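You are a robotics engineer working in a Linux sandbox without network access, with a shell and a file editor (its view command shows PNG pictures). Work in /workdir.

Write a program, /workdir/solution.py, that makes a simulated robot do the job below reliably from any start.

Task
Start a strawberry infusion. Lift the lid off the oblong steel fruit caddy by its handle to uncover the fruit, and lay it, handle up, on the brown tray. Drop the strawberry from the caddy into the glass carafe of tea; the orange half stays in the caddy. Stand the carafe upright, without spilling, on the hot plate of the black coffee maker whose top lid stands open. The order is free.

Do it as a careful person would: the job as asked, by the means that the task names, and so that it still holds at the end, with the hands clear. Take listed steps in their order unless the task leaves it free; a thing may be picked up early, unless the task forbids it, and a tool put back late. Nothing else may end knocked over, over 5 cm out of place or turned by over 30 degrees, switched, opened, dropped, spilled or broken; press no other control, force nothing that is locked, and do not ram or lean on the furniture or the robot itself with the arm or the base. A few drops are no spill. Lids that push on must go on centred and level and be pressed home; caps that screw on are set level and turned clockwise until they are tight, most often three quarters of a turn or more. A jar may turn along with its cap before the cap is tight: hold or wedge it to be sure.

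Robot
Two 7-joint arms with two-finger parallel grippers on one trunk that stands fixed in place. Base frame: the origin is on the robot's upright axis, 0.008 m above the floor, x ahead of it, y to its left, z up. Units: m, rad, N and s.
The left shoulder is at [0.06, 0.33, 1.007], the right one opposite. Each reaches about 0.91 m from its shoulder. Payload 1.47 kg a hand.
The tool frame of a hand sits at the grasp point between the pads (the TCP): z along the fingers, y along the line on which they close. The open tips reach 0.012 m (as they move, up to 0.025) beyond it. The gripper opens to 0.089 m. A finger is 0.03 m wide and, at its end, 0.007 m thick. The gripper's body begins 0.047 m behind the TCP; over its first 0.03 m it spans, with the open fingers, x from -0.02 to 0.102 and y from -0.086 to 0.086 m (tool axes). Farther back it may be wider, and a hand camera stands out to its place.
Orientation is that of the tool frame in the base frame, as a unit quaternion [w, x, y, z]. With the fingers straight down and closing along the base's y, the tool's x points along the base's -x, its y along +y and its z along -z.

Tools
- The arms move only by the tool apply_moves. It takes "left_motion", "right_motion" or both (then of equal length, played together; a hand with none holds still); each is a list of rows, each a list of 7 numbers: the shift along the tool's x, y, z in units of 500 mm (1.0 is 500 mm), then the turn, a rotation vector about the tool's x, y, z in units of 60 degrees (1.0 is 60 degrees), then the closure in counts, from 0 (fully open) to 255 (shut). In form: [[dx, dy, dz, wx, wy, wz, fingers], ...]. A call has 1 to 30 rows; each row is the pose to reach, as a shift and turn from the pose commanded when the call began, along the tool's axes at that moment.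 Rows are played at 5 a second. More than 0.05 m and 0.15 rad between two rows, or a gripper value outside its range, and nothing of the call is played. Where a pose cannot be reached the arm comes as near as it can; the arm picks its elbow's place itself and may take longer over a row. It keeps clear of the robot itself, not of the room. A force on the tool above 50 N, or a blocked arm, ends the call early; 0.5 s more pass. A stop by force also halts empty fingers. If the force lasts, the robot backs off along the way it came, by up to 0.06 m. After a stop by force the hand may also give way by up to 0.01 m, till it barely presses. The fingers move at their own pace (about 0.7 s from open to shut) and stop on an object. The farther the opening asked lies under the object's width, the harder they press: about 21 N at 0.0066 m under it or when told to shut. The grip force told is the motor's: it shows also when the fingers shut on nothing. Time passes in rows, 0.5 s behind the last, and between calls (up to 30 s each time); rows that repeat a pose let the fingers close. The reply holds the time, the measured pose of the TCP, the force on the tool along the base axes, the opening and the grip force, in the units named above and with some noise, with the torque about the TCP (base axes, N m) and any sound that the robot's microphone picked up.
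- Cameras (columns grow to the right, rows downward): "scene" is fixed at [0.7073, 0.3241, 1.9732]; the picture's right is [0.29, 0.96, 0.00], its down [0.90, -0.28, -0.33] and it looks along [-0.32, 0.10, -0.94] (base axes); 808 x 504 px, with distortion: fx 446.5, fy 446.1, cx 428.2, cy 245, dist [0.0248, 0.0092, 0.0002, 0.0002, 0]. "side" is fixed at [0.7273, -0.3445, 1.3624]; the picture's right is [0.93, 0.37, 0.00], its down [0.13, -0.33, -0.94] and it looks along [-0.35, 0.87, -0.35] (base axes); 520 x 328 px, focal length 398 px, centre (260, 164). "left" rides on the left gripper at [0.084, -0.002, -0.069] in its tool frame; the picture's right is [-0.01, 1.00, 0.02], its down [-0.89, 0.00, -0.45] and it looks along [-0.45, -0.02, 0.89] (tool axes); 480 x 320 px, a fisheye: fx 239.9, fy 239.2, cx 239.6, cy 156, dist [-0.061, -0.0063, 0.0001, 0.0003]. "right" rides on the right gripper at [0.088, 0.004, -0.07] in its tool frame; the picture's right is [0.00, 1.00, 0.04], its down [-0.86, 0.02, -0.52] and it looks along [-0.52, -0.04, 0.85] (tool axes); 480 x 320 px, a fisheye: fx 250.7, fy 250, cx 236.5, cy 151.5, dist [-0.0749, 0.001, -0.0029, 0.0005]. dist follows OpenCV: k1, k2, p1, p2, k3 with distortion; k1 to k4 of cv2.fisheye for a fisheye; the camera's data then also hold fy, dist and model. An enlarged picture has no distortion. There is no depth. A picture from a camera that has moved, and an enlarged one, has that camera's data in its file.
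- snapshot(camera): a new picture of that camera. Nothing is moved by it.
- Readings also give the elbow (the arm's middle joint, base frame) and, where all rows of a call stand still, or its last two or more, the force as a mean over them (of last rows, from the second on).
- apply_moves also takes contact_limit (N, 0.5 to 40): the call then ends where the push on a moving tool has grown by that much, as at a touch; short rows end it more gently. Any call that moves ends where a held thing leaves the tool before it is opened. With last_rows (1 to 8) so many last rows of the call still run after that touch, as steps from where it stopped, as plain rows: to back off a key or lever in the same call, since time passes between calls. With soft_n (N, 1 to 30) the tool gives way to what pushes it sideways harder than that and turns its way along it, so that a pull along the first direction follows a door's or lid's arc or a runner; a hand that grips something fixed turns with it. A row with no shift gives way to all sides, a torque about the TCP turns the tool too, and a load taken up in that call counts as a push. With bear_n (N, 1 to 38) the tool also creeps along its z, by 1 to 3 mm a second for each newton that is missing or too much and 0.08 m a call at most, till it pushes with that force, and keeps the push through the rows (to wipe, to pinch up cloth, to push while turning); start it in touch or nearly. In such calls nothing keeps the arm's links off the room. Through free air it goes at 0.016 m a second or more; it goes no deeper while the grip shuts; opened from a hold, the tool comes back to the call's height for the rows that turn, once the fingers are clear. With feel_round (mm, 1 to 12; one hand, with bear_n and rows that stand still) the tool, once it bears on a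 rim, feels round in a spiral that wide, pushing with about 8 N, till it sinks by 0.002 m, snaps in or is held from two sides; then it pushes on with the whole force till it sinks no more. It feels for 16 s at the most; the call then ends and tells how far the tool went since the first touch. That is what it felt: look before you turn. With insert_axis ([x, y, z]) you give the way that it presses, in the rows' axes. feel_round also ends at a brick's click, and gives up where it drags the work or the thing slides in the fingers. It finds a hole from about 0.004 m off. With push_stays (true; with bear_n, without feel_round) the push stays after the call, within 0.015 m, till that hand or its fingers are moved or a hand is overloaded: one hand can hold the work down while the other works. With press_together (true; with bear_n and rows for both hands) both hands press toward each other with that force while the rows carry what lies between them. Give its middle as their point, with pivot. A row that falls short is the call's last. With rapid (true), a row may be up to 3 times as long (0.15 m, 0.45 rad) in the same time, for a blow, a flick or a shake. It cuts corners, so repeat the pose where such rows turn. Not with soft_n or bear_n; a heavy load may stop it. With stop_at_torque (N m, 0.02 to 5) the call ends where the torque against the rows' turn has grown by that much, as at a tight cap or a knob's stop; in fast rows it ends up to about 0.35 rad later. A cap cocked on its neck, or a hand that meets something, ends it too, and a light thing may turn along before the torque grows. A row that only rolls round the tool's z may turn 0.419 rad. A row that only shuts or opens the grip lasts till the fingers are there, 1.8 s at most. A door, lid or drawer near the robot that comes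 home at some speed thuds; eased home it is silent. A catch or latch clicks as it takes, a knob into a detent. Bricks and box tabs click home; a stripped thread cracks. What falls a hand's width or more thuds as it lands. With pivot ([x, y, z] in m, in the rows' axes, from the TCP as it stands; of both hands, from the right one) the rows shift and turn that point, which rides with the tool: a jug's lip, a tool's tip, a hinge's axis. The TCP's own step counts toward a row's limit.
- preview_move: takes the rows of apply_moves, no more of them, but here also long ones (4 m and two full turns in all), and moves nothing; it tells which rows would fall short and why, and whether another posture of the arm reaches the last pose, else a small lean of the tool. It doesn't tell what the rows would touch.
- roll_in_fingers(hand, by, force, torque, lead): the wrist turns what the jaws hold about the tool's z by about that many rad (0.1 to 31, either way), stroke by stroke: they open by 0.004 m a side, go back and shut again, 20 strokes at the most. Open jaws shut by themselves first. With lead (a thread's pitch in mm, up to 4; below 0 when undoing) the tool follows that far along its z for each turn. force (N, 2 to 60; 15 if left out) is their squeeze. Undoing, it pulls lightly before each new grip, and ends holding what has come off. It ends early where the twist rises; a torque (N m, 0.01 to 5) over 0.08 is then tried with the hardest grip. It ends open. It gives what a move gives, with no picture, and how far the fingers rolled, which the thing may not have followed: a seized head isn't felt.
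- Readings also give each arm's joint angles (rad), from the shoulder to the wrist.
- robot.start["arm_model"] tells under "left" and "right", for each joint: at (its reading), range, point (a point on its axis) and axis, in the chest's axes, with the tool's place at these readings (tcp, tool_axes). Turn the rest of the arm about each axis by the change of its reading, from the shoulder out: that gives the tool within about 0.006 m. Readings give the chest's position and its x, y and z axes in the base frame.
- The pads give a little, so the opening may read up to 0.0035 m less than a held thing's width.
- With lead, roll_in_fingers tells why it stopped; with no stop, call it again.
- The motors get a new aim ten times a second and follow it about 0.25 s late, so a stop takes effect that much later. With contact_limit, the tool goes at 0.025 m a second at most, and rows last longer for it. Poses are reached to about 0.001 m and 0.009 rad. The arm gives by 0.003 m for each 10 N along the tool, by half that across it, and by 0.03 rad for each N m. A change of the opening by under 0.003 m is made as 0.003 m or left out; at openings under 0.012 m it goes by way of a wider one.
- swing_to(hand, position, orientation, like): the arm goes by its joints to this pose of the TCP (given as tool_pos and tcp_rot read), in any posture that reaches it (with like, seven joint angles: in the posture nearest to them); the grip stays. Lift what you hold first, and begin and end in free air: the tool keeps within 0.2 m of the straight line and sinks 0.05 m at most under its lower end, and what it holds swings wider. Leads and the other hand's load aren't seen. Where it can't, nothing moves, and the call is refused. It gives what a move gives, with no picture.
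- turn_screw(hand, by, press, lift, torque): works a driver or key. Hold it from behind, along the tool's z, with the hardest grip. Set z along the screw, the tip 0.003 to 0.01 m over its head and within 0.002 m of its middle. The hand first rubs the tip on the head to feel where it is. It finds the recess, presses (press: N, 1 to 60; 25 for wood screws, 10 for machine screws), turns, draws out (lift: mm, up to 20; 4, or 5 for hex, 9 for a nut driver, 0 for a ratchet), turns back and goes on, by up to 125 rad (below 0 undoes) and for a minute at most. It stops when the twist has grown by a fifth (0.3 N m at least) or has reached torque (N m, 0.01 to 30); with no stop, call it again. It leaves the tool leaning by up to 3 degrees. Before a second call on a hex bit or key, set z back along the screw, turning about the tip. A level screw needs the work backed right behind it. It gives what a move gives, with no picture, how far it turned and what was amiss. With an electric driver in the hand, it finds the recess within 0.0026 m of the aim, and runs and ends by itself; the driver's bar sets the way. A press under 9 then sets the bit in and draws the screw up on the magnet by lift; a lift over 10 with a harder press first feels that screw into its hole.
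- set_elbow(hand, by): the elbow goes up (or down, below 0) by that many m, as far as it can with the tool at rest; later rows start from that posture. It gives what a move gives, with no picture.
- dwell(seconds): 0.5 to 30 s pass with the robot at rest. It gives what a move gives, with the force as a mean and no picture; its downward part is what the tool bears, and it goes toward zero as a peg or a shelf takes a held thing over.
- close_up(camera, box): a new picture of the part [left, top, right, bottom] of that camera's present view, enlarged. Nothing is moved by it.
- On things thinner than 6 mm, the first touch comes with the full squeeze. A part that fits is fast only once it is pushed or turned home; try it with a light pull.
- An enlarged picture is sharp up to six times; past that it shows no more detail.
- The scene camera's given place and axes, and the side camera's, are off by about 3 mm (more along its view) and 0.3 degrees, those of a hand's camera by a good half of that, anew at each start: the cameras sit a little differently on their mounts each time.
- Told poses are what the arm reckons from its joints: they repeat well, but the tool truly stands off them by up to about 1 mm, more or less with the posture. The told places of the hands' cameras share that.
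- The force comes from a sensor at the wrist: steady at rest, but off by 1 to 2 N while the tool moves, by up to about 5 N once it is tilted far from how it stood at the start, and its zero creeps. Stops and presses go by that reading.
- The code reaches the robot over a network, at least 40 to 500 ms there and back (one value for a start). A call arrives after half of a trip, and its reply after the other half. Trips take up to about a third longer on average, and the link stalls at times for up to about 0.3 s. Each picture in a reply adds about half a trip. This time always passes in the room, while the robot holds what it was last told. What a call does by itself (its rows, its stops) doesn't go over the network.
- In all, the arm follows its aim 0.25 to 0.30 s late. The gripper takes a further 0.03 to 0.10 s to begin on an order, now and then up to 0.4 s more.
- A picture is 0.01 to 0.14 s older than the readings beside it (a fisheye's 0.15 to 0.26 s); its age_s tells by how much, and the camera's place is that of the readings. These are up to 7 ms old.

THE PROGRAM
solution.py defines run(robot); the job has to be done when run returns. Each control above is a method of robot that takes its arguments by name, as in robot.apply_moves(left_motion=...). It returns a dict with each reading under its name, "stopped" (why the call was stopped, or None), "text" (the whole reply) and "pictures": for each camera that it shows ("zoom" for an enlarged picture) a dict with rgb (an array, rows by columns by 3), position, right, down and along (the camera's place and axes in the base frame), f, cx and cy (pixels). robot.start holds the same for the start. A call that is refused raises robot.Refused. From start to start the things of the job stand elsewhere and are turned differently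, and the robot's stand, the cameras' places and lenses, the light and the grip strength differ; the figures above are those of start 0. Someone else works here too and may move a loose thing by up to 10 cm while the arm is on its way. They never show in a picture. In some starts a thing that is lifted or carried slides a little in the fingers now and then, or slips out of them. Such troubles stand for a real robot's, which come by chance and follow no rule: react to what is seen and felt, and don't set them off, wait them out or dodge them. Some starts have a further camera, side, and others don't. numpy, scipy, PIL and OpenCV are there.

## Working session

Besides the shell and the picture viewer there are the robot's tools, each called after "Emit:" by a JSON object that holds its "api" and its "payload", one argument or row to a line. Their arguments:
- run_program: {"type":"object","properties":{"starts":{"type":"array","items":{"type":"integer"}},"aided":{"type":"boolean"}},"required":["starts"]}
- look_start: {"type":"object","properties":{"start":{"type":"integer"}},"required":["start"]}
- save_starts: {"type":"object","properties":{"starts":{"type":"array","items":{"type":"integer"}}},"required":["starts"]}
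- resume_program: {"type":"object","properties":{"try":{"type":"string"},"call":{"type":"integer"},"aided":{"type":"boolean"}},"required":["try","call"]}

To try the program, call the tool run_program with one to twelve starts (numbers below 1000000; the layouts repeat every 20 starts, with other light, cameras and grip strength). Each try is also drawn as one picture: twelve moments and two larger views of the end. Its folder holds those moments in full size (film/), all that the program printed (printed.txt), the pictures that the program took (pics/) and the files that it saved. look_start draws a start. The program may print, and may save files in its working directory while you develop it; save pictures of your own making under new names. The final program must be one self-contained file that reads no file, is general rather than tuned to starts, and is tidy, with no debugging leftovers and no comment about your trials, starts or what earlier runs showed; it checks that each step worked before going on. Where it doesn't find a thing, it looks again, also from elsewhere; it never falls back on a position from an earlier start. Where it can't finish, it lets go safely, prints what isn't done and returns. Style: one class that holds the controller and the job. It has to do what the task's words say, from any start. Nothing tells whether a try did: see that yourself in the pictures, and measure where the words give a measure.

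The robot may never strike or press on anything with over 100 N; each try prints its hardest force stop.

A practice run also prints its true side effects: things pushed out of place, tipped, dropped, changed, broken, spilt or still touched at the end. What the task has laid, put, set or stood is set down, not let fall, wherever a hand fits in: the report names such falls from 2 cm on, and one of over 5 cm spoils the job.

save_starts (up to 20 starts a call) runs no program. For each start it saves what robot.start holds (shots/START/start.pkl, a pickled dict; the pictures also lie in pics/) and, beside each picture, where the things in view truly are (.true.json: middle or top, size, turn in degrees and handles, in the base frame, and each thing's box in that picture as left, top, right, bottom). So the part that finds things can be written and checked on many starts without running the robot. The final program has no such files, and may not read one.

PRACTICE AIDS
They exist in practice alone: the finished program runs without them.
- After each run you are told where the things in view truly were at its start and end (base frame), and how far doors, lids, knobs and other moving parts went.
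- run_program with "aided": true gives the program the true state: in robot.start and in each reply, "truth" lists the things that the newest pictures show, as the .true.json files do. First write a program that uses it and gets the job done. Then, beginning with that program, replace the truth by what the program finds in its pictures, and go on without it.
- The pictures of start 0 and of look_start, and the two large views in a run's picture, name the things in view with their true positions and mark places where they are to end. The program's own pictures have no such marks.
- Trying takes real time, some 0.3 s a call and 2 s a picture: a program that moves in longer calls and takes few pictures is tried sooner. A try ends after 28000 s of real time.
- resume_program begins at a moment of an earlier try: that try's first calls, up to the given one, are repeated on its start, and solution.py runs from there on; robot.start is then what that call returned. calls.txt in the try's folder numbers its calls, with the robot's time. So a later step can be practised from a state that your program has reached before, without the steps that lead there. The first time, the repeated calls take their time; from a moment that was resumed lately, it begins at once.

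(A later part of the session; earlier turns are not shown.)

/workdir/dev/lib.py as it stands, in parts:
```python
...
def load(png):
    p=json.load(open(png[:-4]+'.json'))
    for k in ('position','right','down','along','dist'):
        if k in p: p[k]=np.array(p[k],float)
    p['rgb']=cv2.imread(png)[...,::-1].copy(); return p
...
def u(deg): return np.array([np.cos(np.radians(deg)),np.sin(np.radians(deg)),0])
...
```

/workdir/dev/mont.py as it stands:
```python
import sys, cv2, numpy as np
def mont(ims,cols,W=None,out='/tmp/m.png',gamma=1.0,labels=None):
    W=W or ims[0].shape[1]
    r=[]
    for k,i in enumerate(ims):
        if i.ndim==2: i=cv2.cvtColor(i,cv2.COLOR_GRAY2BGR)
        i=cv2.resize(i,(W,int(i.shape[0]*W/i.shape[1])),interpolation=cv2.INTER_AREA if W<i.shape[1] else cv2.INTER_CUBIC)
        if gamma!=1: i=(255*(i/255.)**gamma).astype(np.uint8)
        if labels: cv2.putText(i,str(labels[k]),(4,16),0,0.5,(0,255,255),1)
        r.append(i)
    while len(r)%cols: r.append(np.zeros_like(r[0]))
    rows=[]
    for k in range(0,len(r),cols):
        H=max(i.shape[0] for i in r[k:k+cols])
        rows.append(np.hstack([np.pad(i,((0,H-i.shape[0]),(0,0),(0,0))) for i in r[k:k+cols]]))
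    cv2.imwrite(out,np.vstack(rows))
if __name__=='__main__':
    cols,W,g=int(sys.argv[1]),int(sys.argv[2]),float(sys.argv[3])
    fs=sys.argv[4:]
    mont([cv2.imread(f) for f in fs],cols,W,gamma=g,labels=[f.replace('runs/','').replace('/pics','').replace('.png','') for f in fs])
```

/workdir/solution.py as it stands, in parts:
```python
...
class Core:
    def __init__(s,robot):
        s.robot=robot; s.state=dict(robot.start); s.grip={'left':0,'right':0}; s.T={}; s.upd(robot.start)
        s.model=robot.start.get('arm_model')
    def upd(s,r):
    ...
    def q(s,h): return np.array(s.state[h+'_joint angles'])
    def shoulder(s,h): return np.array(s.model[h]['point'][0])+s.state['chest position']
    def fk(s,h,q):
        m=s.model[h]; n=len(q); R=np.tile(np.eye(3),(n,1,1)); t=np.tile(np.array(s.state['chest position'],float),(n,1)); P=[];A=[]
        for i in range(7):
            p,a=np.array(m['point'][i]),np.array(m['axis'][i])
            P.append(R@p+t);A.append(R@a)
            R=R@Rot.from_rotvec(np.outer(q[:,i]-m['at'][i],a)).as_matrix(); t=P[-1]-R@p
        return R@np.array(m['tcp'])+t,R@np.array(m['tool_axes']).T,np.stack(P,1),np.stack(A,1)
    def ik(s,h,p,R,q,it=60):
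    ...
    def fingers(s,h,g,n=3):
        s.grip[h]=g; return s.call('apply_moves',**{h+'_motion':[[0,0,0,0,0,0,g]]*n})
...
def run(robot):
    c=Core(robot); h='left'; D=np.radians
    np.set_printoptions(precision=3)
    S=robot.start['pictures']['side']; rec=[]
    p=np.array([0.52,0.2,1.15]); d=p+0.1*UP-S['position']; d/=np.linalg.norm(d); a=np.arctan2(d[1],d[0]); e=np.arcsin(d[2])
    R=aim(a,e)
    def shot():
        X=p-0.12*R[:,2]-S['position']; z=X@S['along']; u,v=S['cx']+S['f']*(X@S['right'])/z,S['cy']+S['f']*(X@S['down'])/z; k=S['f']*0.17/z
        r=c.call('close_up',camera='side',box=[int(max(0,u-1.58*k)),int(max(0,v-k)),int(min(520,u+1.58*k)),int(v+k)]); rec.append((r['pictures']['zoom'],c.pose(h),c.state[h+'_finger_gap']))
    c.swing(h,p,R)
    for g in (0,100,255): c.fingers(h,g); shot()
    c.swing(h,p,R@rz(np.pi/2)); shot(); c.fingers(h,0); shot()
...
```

View /tmp/m.png

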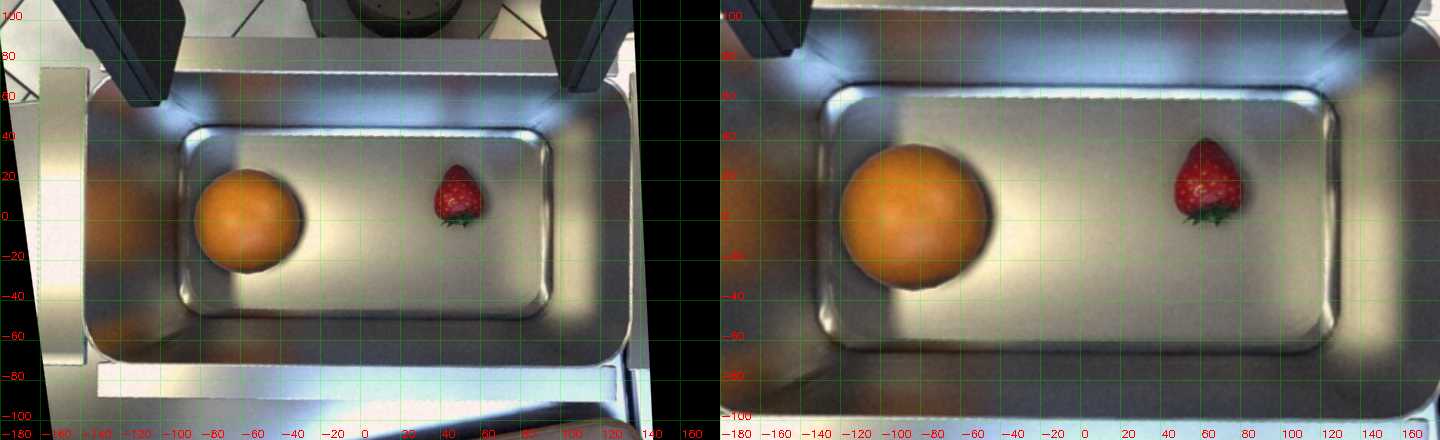

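```bash
cd /workdir; grep -n -i "reach" runs/007_start4/printed.txt | cut -c1-100 | tail -3; tail -22 runs/007_start4/calls.txt | cut -c1-260
```

```text
16:0.03 {'stopped': None, 'text': 'every row is in reach', 'every row is in reach': '', 'truth': [{'
17:0.04 {'stopped': None, 'text': 'every row is in reach', 'every row is in reach': '', 'truth': [{'
28:right_tcp_rot: [-0.246, 0.71, -0.625, ['stopped', 'text', 'time_s', 'left_tool_pos', 'left_tcp_ro
15 23.4 s swing_to
16 25.0 s apply_moves
17 25.1 s snapshot
18 29.8 s apply_moves
19 31.5 s apply_moves
20 32.9 s apply_moves
21 33.0 s preview_move
22 33.1 s preview_move
23 33.2 s preview_move
24 33.4 s preview_move
25 33.5 s preview_move
26 35.8 s apply_moves
27 37.0 s apply_moves
28 38.7 s apply_moves
29 38.8 s snapshot
30 40.3 s apply_moves
31 43.7 s apply_moves
32 45.4 s apply_moves
33 48.1 s swing_to
34 48.2 s snapshot
35 48.4 s close_up
36 48.6 s snapshot
```

```bash
cd /workdir; mkdir -p src; cat > src/1_head.py <<'E'
"""Start a strawberry infusion with a two-armed robot.

The caddy's lid is laid on the tray, the strawberry is dropped into the carafe,
and the carafe is stood on the hot plate of the coffee maker with the open top.

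Lengths are in metres and angles in radians, in the base frame.  The place of a
thing is (x, y, z of its foot, yaw).  A tool pose is a position and a rotation
matrix; most helpers take whole batches of them.
"""
import itertools

import cv2
import numpy as np
from scipy.spatial.transform import Rotation

X, Y, UP = np.eye(3)
DEG = np.pi / 180


class Infusion:
    """The controller of both arms and the job that they do."""

    HANDS = {"left": 1, "right": -1}
    OPEN = 0.0889                # widest opening of the fingers
    WORKTOP = 0.86               # height at which the counter is first looked for
    PLATE_HEIGHT = 0.034         # hot plate over the foot of its coffee maker
    CADDY_HEIGHT = 0.100
    CADDY_FLOOR = 0.004
    TRAY_FLOOR = 0.008
    LID_HALF = np.array([0.0885, 0.158])
    TRAY_HALF = np.array([0.150, 0.210])
    LID_BAR = 0.0315             # middle of the lid's handle over the lid's foot
    RIM_HEIGHT = 0.134           # of the carafe
    RIM_RADIUS = 0.0495

    # What the hands keep clear of, as upright prisms in each thing's own frame:
    # (middle x, half x, half y, corner radius, foot, top, flare, wall if hollow).
    MAKER_SOLIDS = [(0, .080, .074, .025, 0, .034, 0, 0), (-.088, .012, .010, 0, 0, .025, 0, 0),
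                    (0, .017, .017, .017, .174, .258, .58, 0), (0, .066, .066, .066, .258, .29, 0, 0),
                    (.135, .063, .062, .010, 0, .290, 0, 0)]
    SOLIDS = {
        "maker": MAKER_SOLIDS + [(.22, .04, .075, 0, .28, .57, 0, 0)],
        "shut maker": MAKER_SOLIDS + [(.046, .14, .075, .03, .28, .315, 0, 0)],
        "carafe": [(0, .043, .043, .043, 0, .100, 0, .022), (0, .043, .043, .043, 0, .134, 0, .009),
                   (.083, .033, .007, .007, .033, .128, 0, 0)],
        "caddy": [(0, .066, .129, .020, 0, .100, .06, .020)],
        "lid": [(0, .0885, .158, 0, 0, .006, 0, 0), (0, .004, .048, .004, 0, .037, 0, 0)],
        "tray": [(0, .150, .210, .030, 0, .018, 0, 0)],
        "orange": [(0, .037, .037, .037, 0, .036, -.4, 0)],
        "beyond": [(0, .240, .250, 0, 0, .300, 0, 0)],
    }

E
cat > src/3_core.py <<'E'
    def __init__(self, robot):
        self.robot = robot
        self.readings = dict(robot.start)
        self.arms = robot.start["arm_model"]
        self.chest = np.array(robot.start["chest position"])
        self.cameras = robot.start["pictures"]
        self.mounts = {hand: self.mount(hand) for hand in self.HANDS}
        self.opening = dict.fromkeys(self.HANDS, self.OPEN)
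        self.resting = set()
        self.random = np.random.default_rng(0)
        self.outlines = self.draw_outlines()
        self.scene_shift = np.zeros(3)
        self.counter = self.WORKTOP
        self.places = {}
        self.fixtures = []
        self.load = None
        scene = self.cameras["scene"]
        self.middle = scene["position"] + scene["along"] * (
            (self.counter - scene["position"][2]) / scene["along"][2])

    # ------------------------------------------------------------------ geometry

    @staticmethod
    def heading(angle):
        return np.stack([np.cos(angle), np.sin(angle), np.zeros(np.shape(angle))], -1)

    @staticmethod
    def wrap(angle, period=2 * np.pi):
        return (angle + period / 2) % period - period / 2

    @staticmethod
    def unit(vector):
        return vector / (np.linalg.norm(vector, axis=-1, keepdims=True) + 1e-12)

    @staticmethod
    def turn(axis, angle):
        """Rotation matrices about one axis."""
        cross = np.cross(np.eye(3), axis / np.linalg.norm(axis))
        angle = np.asarray(angle, float)[..., None, None]
        return np.eye(3) + np.sin(angle) * cross + (1 - np.cos(angle)) * (cross @ cross)

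    @staticmethod
    def choices(*options):
        """Every combination of the options, as one array for each of them."""
        return np.array(list(itertools.product(*options)), float).T

    def aim(self, yaw, lean=0.0, toward=0.0):
        """Fingers down with the camera at `yaw`, then leaning to point toward a bearing."""
        return (self.turn(UP, toward) @ self.turn(Y, -np.asarray(lean))
                @ self.turn(UP, yaw - toward) @ np.diag([1.0, -1.0, -1.0]))

    def to_world(self, place, points):
        return place[:3] + points @ self.turn(UP, place[3]).T

    def to_local(self, place, points):
        return (points - place[:3]) @ self.turn(UP, place[3])

    def shoulder(self, hand):
        return self.chest + self.arms[hand]["point"][0]

    def bearing(self, hand, point):
        offset = point[..., :3] - self.shoulder(hand)
        return np.arctan2(offset[..., 1], offset[..., 0])

    def nearest_hand(self, point):
        return min(self.HANDS, key=lambda hand: np.linalg.norm(point[:3] - self.shoulder(hand)))

    # ------------------------------------------------------------------ planning

    def chain(self, hand, joints):
        """Tool positions, tool axes, joint points and joint axes for rows of joint angles."""
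        arm = self.arms[hand]
        rot = np.tile(np.eye(3), (len(joints), 1, 1))
        shift = self.chest
        points, axes = [], []
        for angle, zero, point, axis in zip(joints.T, arm["at"], arm["point"], arm["axis"]):
            points.append(rot @ point + shift)
            axes.append(rot @ axis)
            rot = rot @ self.turn(np.array(axis), angle - zero)
            shift = points[-1] - rot @ point
        return (rot @ arm["tcp"] + shift, rot @ np.transpose(arm["tool_axes"]),
                np.stack(points, 1), np.stack(axes, 1))

    def posture(self, hand, pos, rot):
        """Elbow-up joint angles for tool poses, and their strain (over 1: out of reach)."""
        joints = np.tile([0, 0.2, 0, 1.6, 0, 1.2, 0], (len(pos), 1))
        joints[:, 0] = self.arms[hand]["axis"][0][2] * self.bearing(hand, pos - 0.25 * rot[..., 2])
        _, now, _, axes = self.chain(hand, joints)
        joints[:, 6] = np.arctan2((np.cross(now[..., 0], rot[..., 0]) * axes[:, 6]).sum(1),
                                  (now[..., 0] * rot[..., 0]).sum(1))
        free = [0, 1, 3, 4, 5, 6]
        for _ in range(20):
            tcp, now, points, axes = self.chain(hand, joints)
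            twist = Rotation.from_matrix(rot @ now.swapaxes(1, 2)).as_rotvec()
            error = np.hstack([pos - tcp, 0.3 * twist])
            rates = np.concatenate([np.cross(axes, tcp[:, None] - points), 0.3 * axes], 2)[:, free]
            step = np.linalg.solve(rates @ rates.swapaxes(1, 2) + 1e-4 * np.eye(6),
                                   rates @ error[..., None])[..., 0]
            joints[:, free] += step / np.maximum(1, np.abs(step).max(1, keepdims=True) / 0.4)
        joints[:, 6] = self.wrap(joints[:, 6])
        strain = 1e3 * np.linalg.norm(error, axis=1)
        for joint, easy, limit in ((0, 2.4, 2.9), (0, -2.4, -2.9), (1, -1.3, -1.9), (3, 1.0, 0.6),
                                   (3, 2.55, 2.92), (4, 1.4, 2.6), (4, -1.4, -2.6), (5, 0.6, 0.22),
                                   (5, 2.5, 2.9), (6, 2.55, 2.92), (6, -2.55, -2.92)):
            strain = np.maximum(strain, (joints[:, joint] - easy) / (limit - easy))
        return joints, strain

    def hand_points(self, hand, opening):
        """Points on the outside of a hand, in its tool frame."""
        half, tip = opening / 2, self.finger_reach(opening)
        knuckle = np.array([.007, np.interp(opening, [0, .054, .089], [.052, .075, .086]),
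                            np.interp(opening, [0, .054, .089], [-.038, -.052, -.066])])
        joint = np.array([.014, half + .020, tip - .046])
        corners = [(.016, half, tip), (.016, half + .007, tip), (.011, half + .014, tip - .009),
                   (.016, half + .011, tip - .022), (.016, half + .014, tip - .036),
                   joint, (joint + knuckle) / 2, knuckle]
        for back in (.047, .062, .08, .10, .125, .15, .19):
            depth = np.interp(back, [.047, .15], [.024, .039])
            width = np.interp(back, [.047, .06, .11, .15], [.046, .051, .050, .043])
            corners += [(depth, 0.3 * width, -back), (0.6 * depth, width, -back)]
        body = np.array(corners)[:, None] * [(1, 1, 1), (1, -1, 1), (-1, 1, 1), (-1, -1, 1)]
        lens = self.mounts[hand]["position"]
        extras = np.array([(-.058, 0, -.079), (-.043, 0, -.079), (-.058, 0, -.118), (.06, 0, -.095),
                           lens + (-.009, 0, -.008), lens + (.011, 0, .006),
                           lens + (.022, 0, -.013), lens + (.004, 0, -.027)])
        return np.vstack([body.reshape(-1, 3), extras + .016 * Y, extras - .016 * Y])

    @staticmethod
    def finger_reach(opening):
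        """How far the fingertips stand beyond the tool's grasp point."""
        return np.interp(opening, [0, .02, .04, .054, .07, .089], [.0243, .025, .024, .022, .0185, .012])

    def clearance(self, points, ignore=()):
        """Distance from points to the counter or to the nearest thing that is known."""
        nearest = points[..., 2] - self.counter + ("counter" in ignore)
        for kind, place in [*self.places.items(), *self.fixtures]:
            if kind in ignore or kind not in self.SOLIDS:
                continue
            x, y, z = np.moveaxis(self.to_local(place, points).astype(np.float32), -1, 0)
            for middle, half_x, half_y, radius, foot, top, flare, wall in self.SOLIDS[kind]:
                dx, dy = np.abs(x - middle) - half_x + radius, np.abs(y) - half_y + radius
                side = (np.hypot(np.maximum(dx, 0), np.maximum(dy, 0)) - radius
                        + np.minimum(np.maximum(dx, dy), 0) - flare * (np.clip(z, foot, top) - foot))
                if wall:
                    side = np.abs(side - wall / 2) - wall / 2
                nearest = np.minimum(nearest, np.maximum(side, np.maximum(foot - z, z - top)))
        return nearest

    def arm_clearance(self, hand, joints, opening, ignore=()):
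        """Distance from the hand and the arm to the room, for rows of joint angles."""
        pos, rot, points, _ = self.chain(hand, joints)
        shell = pos[:, None] + self.hand_points(hand, opening) @ rot.swapaxes(1, 2)
        elbow, wrist = points[:, 3], points[:, 5]
        links = np.stack([pos - 0.247 * rot[..., 2]]
                         + [wrist + part * (elbow - wrist) for part in np.linspace(0, 1, 5)], 1)
        return np.minimum(self.clearance(shell, ignore).min(1),
                          self.clearance(links, ignore).min(1) - 0.055)

    def effort(self, hand, pos, rot, opening, margin, ignore=()):
        """Cost of ways given as (way, step) arrays of poses; infinite where one won't do."""
        ways, steps = pos.shape[:2]
        rot = np.broadcast_to(rot, (ways, steps, 3, 3))
        joints, strain = self.posture(hand, pos.reshape(-1, 3), rot.reshape(-1, 3, 3))
        joints, strain = joints.reshape(ways, steps, 7), strain.reshape(ways, steps).max(1)
        able = (strain <= 1) & (np.abs(np.diff(joints, axis=1)) < 2.5).all((1, 2))
        cost = np.full(ways, np.inf)
        if able.any():
            room = self.arm_clearance(hand, joints[able].reshape(-1, 7), opening, ignore)
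            room = room.reshape(-1, steps).min(1)
            travel = np.abs(joints[able, 0] - self.joints(hand)).max(1)
            travel += np.abs(np.diff(joints[able], axis=1)).max(2).sum(1)
            cost[able] = np.where(room < margin, np.inf, strain[able] ** 2 + 0.04 * travel
                                  + (margin / np.maximum(room, margin)) ** 2)
        return cost

    @staticmethod
    def ranked(cost, what, count=1):
        """Indices of the cheapest choices."""
        order = [index for index in np.argsort(cost)[:count] if np.isfinite(cost[index])]
        if not order:
            raise RuntimeError(f"there is no clear way {what}")
        return order

    # ------------------------------------------------------------------ moving

    def call(self, control, **arguments):
        reply = getattr(self.robot, control)(**arguments)
        self.readings.update(reply)
        return reply

    def pose(self, hand):
        w, x, y, z = self.readings[f"{hand}_tcp_rot"]
        return np.array(self.readings[f"{hand}_tool_pos"]), Rotation.from_quat([x, y, z, w]).as_matrix()

    def joints(self, hand):
        return np.array(self.readings[f"{hand}_joint angles"])

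    def gap(self, hand):
        return self.readings[f"{hand}_finger_gap"]

    def steady_force(self, hand):
        return np.array(self.call("dwell", seconds=0.6)[f"{hand}_contact_force"])

    def rows(self, hand, poses):
        """Poses as rows of a move that begins at the hand's present pose."""
        start, axes = self.pose(hand)
        closure = int(np.clip(round(255 * (1 - self.opening[hand] / self.OPEN)), 0, 255))
        return [((pos - start) @ axes / 0.5).tolist()
                + (Rotation.from_matrix(axes.T @ rot).as_rotvec() / (60 * DEG)).tolist() + [closure]
                for pos, rot in poses]

    def in_reach(self, hand, poses):
        reply = self.robot.preview_move(**{f"{hand}_motion": self.rows(hand, poses)})
        return "fall short" not in reply["text"]

    def move(self, hand, way, speed=0.15, spin=0.6, **limits):
        """Go along straight lines through the poses; tell whether the last one was reached."""
        pos, rot = self.pose(hand)
        steps = []
        for goal, goal_rot in way:
            twist = Rotation.from_matrix(rot.T @ goal_rot).as_rotvec()
            seconds = max(np.linalg.norm(goal - pos) / speed, np.linalg.norm(twist) / spin)
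            for part in np.linspace(0, 1, int(5 * seconds) + 2)[1:]:
                steps.append((pos + part * (goal - pos),
                              rot @ Rotation.from_rotvec(part * twist).as_matrix()))
            pos, rot = goal, goal_rot
        self.resting.discard(hand)
        for first in range(0, len(steps), 30):
            batch = steps[first:first + 30]
            reply = self.call("apply_moves", **{f"{hand}_motion": self.rows(hand, batch)}, **limits)
            pos, rot = self.pose(hand)
            if (reply["stopped"] or np.linalg.norm(pos - batch[-1][0]) > 0.012
                    or Rotation.from_matrix(rot.T @ batch[-1][1]).magnitude() > 0.028):
                return False
        return True

    def set_fingers(self, hand, opening):
        self.opening[hand] = opening
        self.call("apply_moves", **{f"{hand}_motion": self.rows(hand, [self.pose(hand)])})

    def back_off(self, hand, distance):
        """Draw the hand back along its fingers."""
        pos, rot = self.pose(hand)
        self.move(hand, [(pos - distance * rot[:, 2], rot)], speed=0.08)

    def swing(self, hand, pos, rot, joints):
        x, y, z, w = Rotation.from_matrix(rot).as_quat().tolist()
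        try:
            reply = self.call("swing_to", hand=hand, position=pos.tolist(),
                              orientation=[w, x, y, z], like=joints.tolist())
        except self.robot.Refused:
            return False
        self.resting.discard(hand)
        return not reply["stopped"]

    def stand_offs(self, hand, pos, rot):
        """Places with free air round the hand that a straight line joins to a pose."""
        inward = -self.heading(self.bearing(hand, pos))
        shifts = [0 * UP] + [size * way for size in (0.04, 0.08, 0.14, 0.22) for way in
                             (-rot[:, 2], UP, self.unit(UP + inward), inward)]
        lines = pos + np.linspace(0, 1, 6)[:, None] * np.array(shifts)[:, None]
        joints, strain = self.posture(hand, lines.reshape(-1, 3), np.tile(rot, (lines.size // 3, 1, 1)))
        room = self.arm_clearance(hand, joints, self.opening[hand]).reshape(-1, 6)
        fine = (strain[5::6] <= 1) & (room.min(1) >= min(room[0, 0], 0.02) - 0.002) & (room[:, 5] > 0.02)
        return list(zip(lines[fine, 5], joints[5::6][fine]))

    def travel(self, hand, pos, rot):
        """Take a hand through free air to a pose, ending in the elbow-up posture."""
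        start, axes = self.pose(hand)
        exits = [(start, self.joints(hand))] + [
            choice for choice in self.stand_offs(hand, start, axes) if (choice[0] != start).any()]
        routes = sorted(itertools.product(exits, self.stand_offs(hand, pos, rot)), key=lambda route:
                        np.linalg.norm(route[0][0] - start) + np.linalg.norm(route[1][0] - pos))
        for (out, first), (entry, last) in routes:
            if self.arm_clearance(hand, np.linspace(first, last, 25), self.opening[hand]).min() > 0.02:
                return ((np.allclose(out, start) or self.move(hand, [(out, axes)]))
                        and self.swing(hand, entry, rot, last)
                        and (np.allclose(entry, pos) or self.move(hand, [(pos, rot)])))
        return False

    def rest(self, hand):
        """Put an arm out of the way of the work, the other arm and the scene camera."""
        if hand in self.resting:
            return
        poses = []
        for aside in (90 * DEG, 35 * DEG):
            angle = self.bearing(hand, self.middle) + self.HANDS[hand] * aside
            poses.append((self.shoulder(hand) + 0.3 * self.heading(angle) + 0.25 * UP, self.aim(angle)))
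        if self.travel(hand, *poses[0]) or (self.travel(hand, *poses[1]) and self.travel(hand, *poses[0])):
            self.resting.add(hand)

    def go_to(self, hand, pos, rot, opening=None):
        """Bring a hand to the work, with the other arm out of its way."""
        self.rest("left" if hand == "right" else "right")
        if opening is not None and opening < self.opening[hand]:
            self.set_fingers(hand, opening)
        if not self.travel(hand, pos, rot):
            angle = self.bearing(hand, pos)
            halfway = self.shoulder(hand) + 0.33 * self.heading(angle) + 0.25 * UP
            if not (self.travel(hand, halfway, self.aim(angle)) and self.travel(hand, pos, rot)):
                raise RuntimeError(f"the {hand} arm cannot get to the work")
        if opening is not None and opening > self.opening[hand]:
            self.set_fingers(hand, opening)

E
cat > src/4_see.py <<'E'
    # ------------------------------------------------------------------ cameras

    def mount(self, hand):
        """Place and axes of a hand's camera in its tool frame."""
        pos, rot = self.pose(hand)
        camera = self.cameras[hand]
        mount = {key: camera[key] @ rot for key in ("right", "down", "along")}
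        return {**mount, "position": (camera["position"] - pos) @ rot}

    @staticmethod
    def project(view, points):
        """Pixel columns and rows at which points show in a view."""
        offset = points - view["position"]
        x, y, depth = (offset @ view[key] for key in ("right", "down", "along"))
        k = view.get("dist")
        if view.get("model") == "fisheye":
            radius = np.hypot(x, y) + 1e-12
            angle = np.arctan2(radius, depth)
            scale = angle * np.polyval([k[3], k[2], k[1], k[0], 1], angle ** 2) / radius
        else:
            scale = 1 / np.maximum(depth, 1e-3)
            if k is not None:
                scale = scale * np.polyval([k[4], k[1], k[0], 1], (x * x + y * y) * scale ** 2)
        return np.stack([view["cx"] - 0.5 + view["f"] * x * scale,
                         view["cy"] - 0.5 + view.get("fy", view["f"]) * y * scale], -1)

    def picture(self, camera, middle=None, radius=0.0):
        """A new picture; with `middle`, an enlarged one of the ball of `radius` round it."""
        view = self.cameras[camera]
        if camera in self.HANDS:
            self.call("dwell", seconds=0.5)
            pos, rot = self.pose(camera)
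            view = {**view, **{key: rot @ value for key, value in self.mounts[camera].items()}}
            view["position"] = view["position"] + pos
        box = np.zeros(4, int)
        if middle is not None:
            centre = self.project(view, middle)
            reach = view["f"] * radius / np.linalg.norm(middle - view["position"])
            size = view["rgb"].shape[1::-1]
            box = np.clip([centre - reach, centre + reach], 0, size).astype(int).ravel()
        if min(box[2:] - box[:2]) > 20:
            view = self.call("close_up", camera=camera, box=box.tolist())["pictures"]["zoom"]
        else:
            view = self.call("snapshot", camera=camera)["pictures"][camera]
        return {**view, "position": view["position"] + self.scene_shift * (camera == "scene")}

    def look(self, hand, middle, radius, toward, pitches, distance, ignore=()):
        """Two pictures of a spot, taken by a hand's camera from different sides."""
        mount = self.mounts[hand]
        sight = self.unit(mount["along"] - 0.17 * mount["down"])
        across = self.unit(np.cross(sight, X))
        to_tool = np.array([np.cross(across, sight), across, sight])
        pitch, aside, roll, far = self.choices(pitches, (0, -25 * DEG, 25 * DEG),
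                                               np.arange(-180, 180, 30) * DEG, (1, 1.25))
        frames = (self.aim(toward + aside, pitch, toward + aside)[:, None]
                  @ self.turn(X + 0.4 * Y, [-15 * DEG, 15 * DEG]) @ self.turn(UP, roll)[:, None])
        rot = frames @ to_tool
        pos = middle - distance * far[:, None, None] * frames[..., 2] - rot @ mount["position"]
        cost = self.effort(hand, pos, rot, self.OPEN, 0.035, ignore)
        cost += 2 * np.abs(pitch - pitches[0]) + 0.5 * np.abs(aside) + 2 * far + 0.05 * np.abs(roll)
        best, = self.ranked(cost, "to look closely")
        views = []
        for pose in zip(pos[best], rot[best]):
            self.go_to(hand, *pose, self.OPEN)
            views.append(self.picture(hand, middle, radius))
        return views

E
cat > dev/aided.py <<'E'
    def draw_outlines(self): return {}
    def true(self,kind):
        t=self.T[{'maker':'front coffee maker hot plate','lid':'pan lid','tray':'serving tray','carafe':'coffee carafe','caddy':'food pan','orange':'orange half','strawberry':'strawberry'}[kind]]
        a=t['yaw']*DEG
        if kind=='maker': return np.r_[np.array(t['top'])-0.034*UP,a+np.pi/2]
        p=np.array(t['centre']); p[2]=t['foot_top_z'][0]
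        if kind=='carafe': a+=np.pi; p-=0.023*self.heading(a)
        if kind=='tray': a-=np.pi/2
        return np.r_[p,a]
E
cat > dev/e5.py <<'E'
    def run(self):
        for h in ('right','left'): self.rest(h)
        self.rec('scene',[self.picture('scene')])
        for k in ('maker','lid','tray','carafe'): self.places[k]=self.true(k)
        m=self.places['maker']; self.counter=m[2]; tray=self.places['tray']
        self.places['caddy']=np.r_[self.places['lid'][:2],self.counter,self.places['lid'][3]]
        self.fixtures=[('shut maker',np.r_[self.to_world(m,np.array([-0.045,0.225,0])),m[3]]),('beyond',np.r_[self.to_world(tray,np.array([0.03,-0.47,0])),tray[3]])]
        self.rec('scene maker',[self.picture('scene',m[:3]+0.14*UP,0.2)])
        self.rec('scene tray',[self.picture('scene',tray[:3],0.32)])
        self.rec('maker',self.look('left',m[:3]+0.12*UP,0.2,m[3],np.array([45,35,55])*DEG,0.38))
        h=self.nearest_hand(tray); lid=self.places['lid']
        self.rec('lid',self.look(h,lid[:3]+0.02*UP,0.19,lid[3],np.array([10,25,40,55])*DEG,0.3))
        lid=self.places['lid']=self.true('lid'); tray=self.true('tray')
        lean,side,short=self.choices(np.arange(0,43,3)*DEG,(-1,1),(0,.01,.02,.03))
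        rot0=self.aim(side*np.pi/2,lean,0)
        depth=np.minimum(0.02,(0.024-0.02*np.sin(lean))/np.cos(lean))
        off=self.LID_BAR*UP-(0.025-depth)[:,None]*rot0[...,2]
        loc=self.to_local(tray,lid[:3]); hi=loc[2]+0.022
        P=[];
        for s in short:
            w=[(loc[0],loc[1],loc[2]),(loc[0],loc[1],hi),(loc[0],0,hi),(-s-0.03,0,hi),(-s,0,0.06),(-s,0,0.02),(-s,0,0.008)]
            P.append(self.to_world(tray,np.array(w)))
        yaw=np.array([lid[3]]*2+[tray[3]]*5); Rz=self.turn(UP,yaw)
        rot=Rz@rot0[:,None]; pos=np.array(P)+(Rz@off[:,None,:,None])[...,0]
        pos=np.concatenate([pos[:,:1]-0.05*rot[:,:1,:,2],pos],1); rot=np.concatenate([rot[:,:1],rot],1)
        cost=self.effort(h,pos,rot,0.026,0.004,('lid','tray'))+15*short+0.5*lean**2
        b,=self.ranked(cost,'lid'); print('lid',h,lean[b]/DEG,side[b],short[b],cost[b]); way=list(zip(pos[b],rot[b]))
        self.go_to(h,*way[0],0.026); self.rec('lid near',[self.picture(h)]); print('reach',self.in_reach(h,way))
        self.move(h,way[1:2],0.025,contact_limit=8); self.set_fingers(h,0); print(self.gap(h))
        print(self.move(h,way[2:4],0.1)); self.rec('scene tray held',[self.picture('scene',tray[:3],0.32)]); self.rec('lid held',[self.picture(h)])
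        print(self.move(h,way[4:7],0.1)); self.move(h,[(way[7][0]-0.008*UP,way[7][1])],0.015,contact_limit=4); print(self.pose(h)[0]-way[7][0])
        self.set_fingers(h,0.026); self.back_off(h,0.06); self.rec('lid laid',[self.picture(h)]); self.places['lid']=self.true('lid')
        c=self.places['caddy']
        self.rec('caddy',self.look(h,c[:3]+0.05*UP,0.19,c[3],np.array([0,10,20])*DEG,0.3))
        print('berry',self.to_local(self.true('caddy'),self.true('strawberry')[:3]),(self.true('strawberry')[3]-self.true('caddy')[3])/DEG,self.T['strawberry']['size'],self.T['strawberry']['tilt'],'orange',self.to_local(self.true('caddy'),self.true('orange')[:3]),self.T['orange half']['tilt'])
        c=self.places['carafe']=self.true('carafe')
        self.rec('carafe',self.look('left',c[:3]+0.11*UP,0.14,self.bearing('left',c),np.array([10,0,20,30])*DEG,0.27))
        self.rest('left'); self.rec('scene end',[self.picture('scene')])
E
cat > dev/trace.py <<'E'

import pickle, time
np.set_printoptions(precision=3,suppress=True,linewidth=200)
class Dev(Infusion):
    def __init__(s,robot):
        s.T={}; s.log=[]; s.upd(robot.start); super().__init__(robot)
    def upd(s,r):
        for t in r.get('truth') or []: s.T[t['name']]=t
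    def call(s,control,**kw):
        try: r=super().call(control,**kw)
        except s.robot.Refused as e: print('  REFUSED',control,e); raise
        s.upd(r); h=kw.get('hand') or ('left' if 'left_motion' in kw else 'right')
        if control in('swing_to','apply_moves'):
            print('  .%.1f'%r['time_s'],control[:5],h[0],len(kw.get(h+'_motion',[])),s.pose(h)[0],'F',r[h+'_contact_force'],'gap',s.gap(h),r[h+'_gripper_force'],'q',s.joints(h).round(2),('dq %.2f'%np.abs(s.joints(h)-kw['like']).max()) if 'like' in kw else '')
        if r['stopped']: print('  STOP',r['stopped'])
        for k in r:
            if 'reach' in k or 'sound' in k or 'hear' in k: print('  NOTE',k,r[k])
        return r
    def rec(s,tag,views,**kw):
        s.log.append(dict(tag=tag,views=[{k:(cv2.imencode('.png',x)[1] if k=='rgb' else x) for k,x in v.items() if k in ('rgb','position','right','down','along','f','fy','cx','cy','dist','model')} for v in views],T=dict(s.T),poses={h:s.pose(h) for h in s.HANDS},opening=dict(s.opening),**kw))
def run(robot):
    d=Dev(robot)
    try: d.run()
    finally: pickle.dump(d.log,open('log.pkl','wb')); print('cpu',time.process_time(),' '*2600)
E
cat src/1_head.py src/3_core.py src/4_see.py dev/aided.py dev/e5.py dev/trace.py > solution.py; python3 -c "import solution"
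```

```text
(no output)
```

Emit:
{"api": "run_program", "payload": {
  "starts": [0,4],
  "aided": true
}}

```text
start 0: the program ran to its end; ended at 68 s after 49 calls; force stops 0; side effects: none; picture: runs/008_start0/film.png
truly, at the start (base frame, m): pan lid middle [0.546, 0.37, 0.968], turned 53.0 degrees; serving tray middle [0.745, 0.607, 0.861], turned 141.0 degrees; coffee carafe middle [0.18, 0.671, 0.919], turned -57.0 degrees; front coffee maker hot plate top [0.412, 0.822, 0.885], turned -49.0 degrees
truly, at the end (base frame, m): pan lid middle [0.744, 0.609, 0.878], turned 51.0 degrees; serving tray middle [0.745, 0.607, 0.861], turned 141.0 degrees; strawberry middle [0.467, 0.399, 0.87], turned 57.0 degrees; coffee carafe middle [0.18, 0.671, 0.919], turned -57.0 degrees; front coffee maker hot plate top [0.412, 0.822, 0.885], turned -49.0 degrees
truly, parts that move: middle coffee maker lid turns from 0 (shut) to 100 (open) degrees: -0 at the start, -0 to -0 on the way, -0 at the end; front coffee maker switch turns from 0 (shut) to 44 (open) degrees: -0 at the start, -0 to -0 on the way, -0 at the end; middle coffee maker switch turns from 0 (shut) to 44 (open) degrees: -0 at the start, -0 to -0 on the way, -0 at the end; front coffee maker lid turns from 0 (shut) to 100 (open) degrees: 100 at the start, 100 to 100 on the way, 100 at the end; microwave door turns from 0 (shut) to 95 (open) degrees: 0 at the start, 0 to 0 on the way, 0 at the end

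start 4: the program ran to its end; ended at 72 s after 51 calls; force stops 0; side effects: none; picture: runs/008_start4/film.png
truly, at the start (base frame, m): pan lid middle [0.594, -0.076, 0.968], turned 0.0 degrees; serving tray middle [0.902, -0.09, 0.86], turned 98.0 degrees; coffee carafe middle [0.607, 0.455, 0.918], turned 179.0 degrees; front coffee maker hot plate top [0.845, 0.305, 0.885], turned -95.0 degrees
truly, at the end (base frame, m): pan lid middle [0.885, -0.091, 0.878], turned 7.0 degrees; serving tray middle [0.902, -0.09, 0.86], turned 98.0 degrees; strawberry middle [0.575, -0.02, 0.87], turned -1.0 degrees; coffee carafe middle [0.607, 0.455, 0.918], turned 179.0 degrees; front coffee maker hot plate top [0.845, 0.305, 0.885], turned -95.0 degrees
truly, parts that move: middle coffee maker lid turns from 0 (shut) to 100 (open) degrees: -0 at the start, -0 to -0 on the way, -0 at the end; front coffee maker lid turns from 0 (shut) to 100 (open) degrees: 100 at the start, 100 to 100 on the way, 100 at the end; front coffee maker switch turns from 0 (shut) to 44 (open) degrees: -0 at the start, -0 to -0 on the way, -0 at the end; microwave door turns from 0 (shut) to 95 (open) degrees: 0 at the start, 0 to 0 on the way, 0 at the end; middle coffee maker switch turns from 0 (shut) to 44 (open) degrees: -0 at the start, -0 to -0 on the way, -0 at the end
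```

```bash
cd /workdir; cut -c1-150 runs/008_start0/printed.txt | sed 's/ *$//'; grep -v "^  \." runs/008_start4/printed.txt | cut -c1-150| sed 's/ *$//'; cat >> dev/lib.py <<'E'
def log(d,tags=None):
    L=pickle.load(open(d+'/log.pkl','rb'))
    L=[e for e in L if tags is None or e['tag'] in tags]
    for e in L:
        for v in e['views']: v['rgb']=cv2.imdecode(v['rgb'],1)
    return L
def true(T,kind):
    t=T[{'maker':'front coffee maker hot plate','lid':'pan lid','tray':'serving tray','carafe':'coffee carafe','caddy':'food pan','orange':'orange half','strawberry':'strawberry'}[kind]]
    a=np.radians(t['yaw'])
    if kind=='maker': return np.r_[np.array(t['top'])-0.034*Z,a+np.pi/2]
    p=np.array(t['centre']); p[2]=t['foot_top_z'][0]
    if kind=='carafe': a+=np.pi; p-=0.023*u(np.degrees(a))
    if kind=='tray': a-=np.pi/2
    return np.r_[p,a]
E
cat > dev/show.py <<'E'
from lib import *
# show.py cols W gamma tags(comma or all) dirs...
cols,W,g,tags=int(sys.argv[1]),int(sys.argv[2]),float(sys.argv[3]),sys.argv[4]
ims=[];lab=[]
for d in sys.argv[5:]:
    for e in log(d,None if tags=='all' else tags.split(',')):
        for v in e['views']: ims.append(v['rgb'][...,::-1].copy()); lab.append(d.split('start')[-1]+' '+e['tag'])
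mont(ims,cols,W,gamma=g,labels=lab)
E
python3 dev/show.py 6 270 0.8 all runs/008_start0
```

```text
  .3.4 swing r 0 [ 0.343 -0.43   1.257] F [0.1, 0.0, 0.2] gap 0.0888 0.0 q [-0.3  -0.39 -0.03  1.56 -0.01  1.97  0.02] dq 0.04
  .7.7 swing l 0 [-0.052  0.608  1.257] F [0.1, 0.5, -0.3] gap 0.0888 0.1 q [-1.88 -0.38 -0.05  1.55 -0.02  1.98  0.02] dq 0.08
  .10.7 swing l 0 [0.267 0.709 1.202] F [0.1, 0.6, -0.3] gap 0.0888 0.1 q [-1.16 -0.61 -0.01  2.21  0.3   0.89  1.01] dq 0.02
  .14.8 swing l 0 [0.343 0.592 1.143] F [0.6, 0.6, 0.1] gap 0.0888 0.1 q [-0.4  -0.8   0.01  2.56 -1.02  0.96  2.57] dq 0.03
  .19.0 swing l 0 [0.464 0.337 1.168] F [0.0, 0.6, -0.2] gap 0.0888 0.0 q [ 0.06 -0.56  0.01  2.14 -0.18  1.14  1.04] dq 0.01
  .21.9 swing l 0 [0.521 0.247 1.148] F [0.3, 0.3, -0.3] gap 0.0888 0.2 q [ 0.42  0.    0.06  1.62 -0.6   1.64  1.38] dq 0.06
lid left 18.0 -1.0 0.0 0.24818546204605296
  .25.0 apply l 1 [0.521 0.247 1.148] F [-0.4, 0.7, -0.4] gap 0.0259 0.0 q [ 0.42  0.    0.06  1.62 -0.6   1.64  1.38]
  .28.0 swing l 0 [0.535 0.357 1.035] F [0.0, 0.2, 0.2] gap 0.0259 0.1 q [ 0.1  -0.15 -0.04  2.07 -0.31  1.06 -0.46] dq 0.05
reach True
  .32.5 apply l 11 [0.545 0.368 0.987] F [0.0, 0.4, -0.3] gap 0.0259 0.0 q [ 0.08 -0.09 -0.06  2.15 -0.33  0.92 -0.44]
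  .33.8 apply l 1 [0.545 0.368 0.987] F [0.2, 0.6, -0.4] gap 0.0078 20.6 q [ 0.08 -0.09 -0.06  2.15 -0.33  0.92 -0.44]
0.0078
  .35.1 apply l 3 [0.549 0.365 1.01 ] F [-0.2, 0.5, -2.2] gap 0.0078 21.3 q [ 0.09 -0.1  -0.06  2.09 -0.3   0.97 -0.51]
True
  .41.7 apply l 21 [0.744 0.606 0.91 ] F [0.3, 0.4, -1.6] gap 0.0078 20.0 q [-0.25  0.83 -0.15  1.1  -0.07  0.96 -0.99]
True
  .43.8 apply l 8 [0.744 0.606 0.897] F [0.1, 0.5, -1.6] gap 0.0078 21.0 q [-0.25  0.83 -0.15  1.12 -0.07  0.93 -0.98]
  STOP stopped in row 7 (left hand): the force on the tool changed by as much as was asked; the commanded pose now lies on the row's line, as far alon
[0.    0.    0.001]
  .44.9 apply l 1 [0.744 0.606 0.898] F [-0.2, 0.4, -0.4] gap 0.0259 0.1 q [-0.25  0.83 -0.15  1.12 -0.07  0.93 -0.99]
  .46.4 apply l 4 [0.732 0.591 0.954] F [0.1, 0.6, -0.5] gap 0.0259 0.0 q [-0.23  0.72 -0.15  1.15 -0.08  1.01 -0.99]
  .50.9 swing l 0 [0.485 0.366 1.109] F [0.1, 0.4, -0.1] gap 0.0259 0.1 q [-0.12 -0.44  0.02  2.17  0.03  1.08  0.85] dq 0.02
  .52.4 apply l 1 [0.485 0.366 1.109] F [-0.2, 0.5, -0.5] gap 0.0884 0.1 q [-0.11 -0.44  0.02  2.16  0.03  1.08  0.85]
  .55.5 swing l 0 [0.541 0.273 1.096] F [0.0, -0.1, -0.3] gap 0.0884 0.1 q [ 0.24  0.05  0.1   1.66 -0.45  1.52  1.27] dq 0.10
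berry [-0.021  0.07   0.004] 2.0000000000000027 [0.039, 0.034, 0.029] 0 orange [-0.    -0.08   0.004] 0
  .59.8 swing l 0 [0.159 0.596 1.138] F [0.0, 0.4, -0.6] gap 0.0884 0.1 q [-1.31 -0.92 -0.02  2.37  0.14  1.35  0.39] dq 0.03
  .63.3 swing l 0 [0.228 0.536 1.106] F [0.4, -0.1, -0.5] gap 0.0884 0.0 q [-0.32 -0.96  0.01  2.52 -0.65  1.52  1.41] dq 0.02
  .67.4 swing l 0 [-0.053  0.608  1.257] F [0.1, 0.1, -0.5] gap 0.0884 0.1 q [-1.88 -0.38 -0.05  1.55 -0.02  1.97  0.02] dq 0.08
cpu 2.029985764
lid right 39.0 1.0 0.02 1.3775595265565106
reach True
0.0076
True
True
  STOP stopped in row 6 (right hand): the force on the tool changed by as much as was asked; the commanded pose now lies on the row's line, as far alo
[0.    0.001 0.003]
berry [-0.02   0.063  0.004] 1.0 [0.039, 0.034, 0.029] 0 orange [-0.    -0.08   0.004] 0
cpu 2.075174301
```

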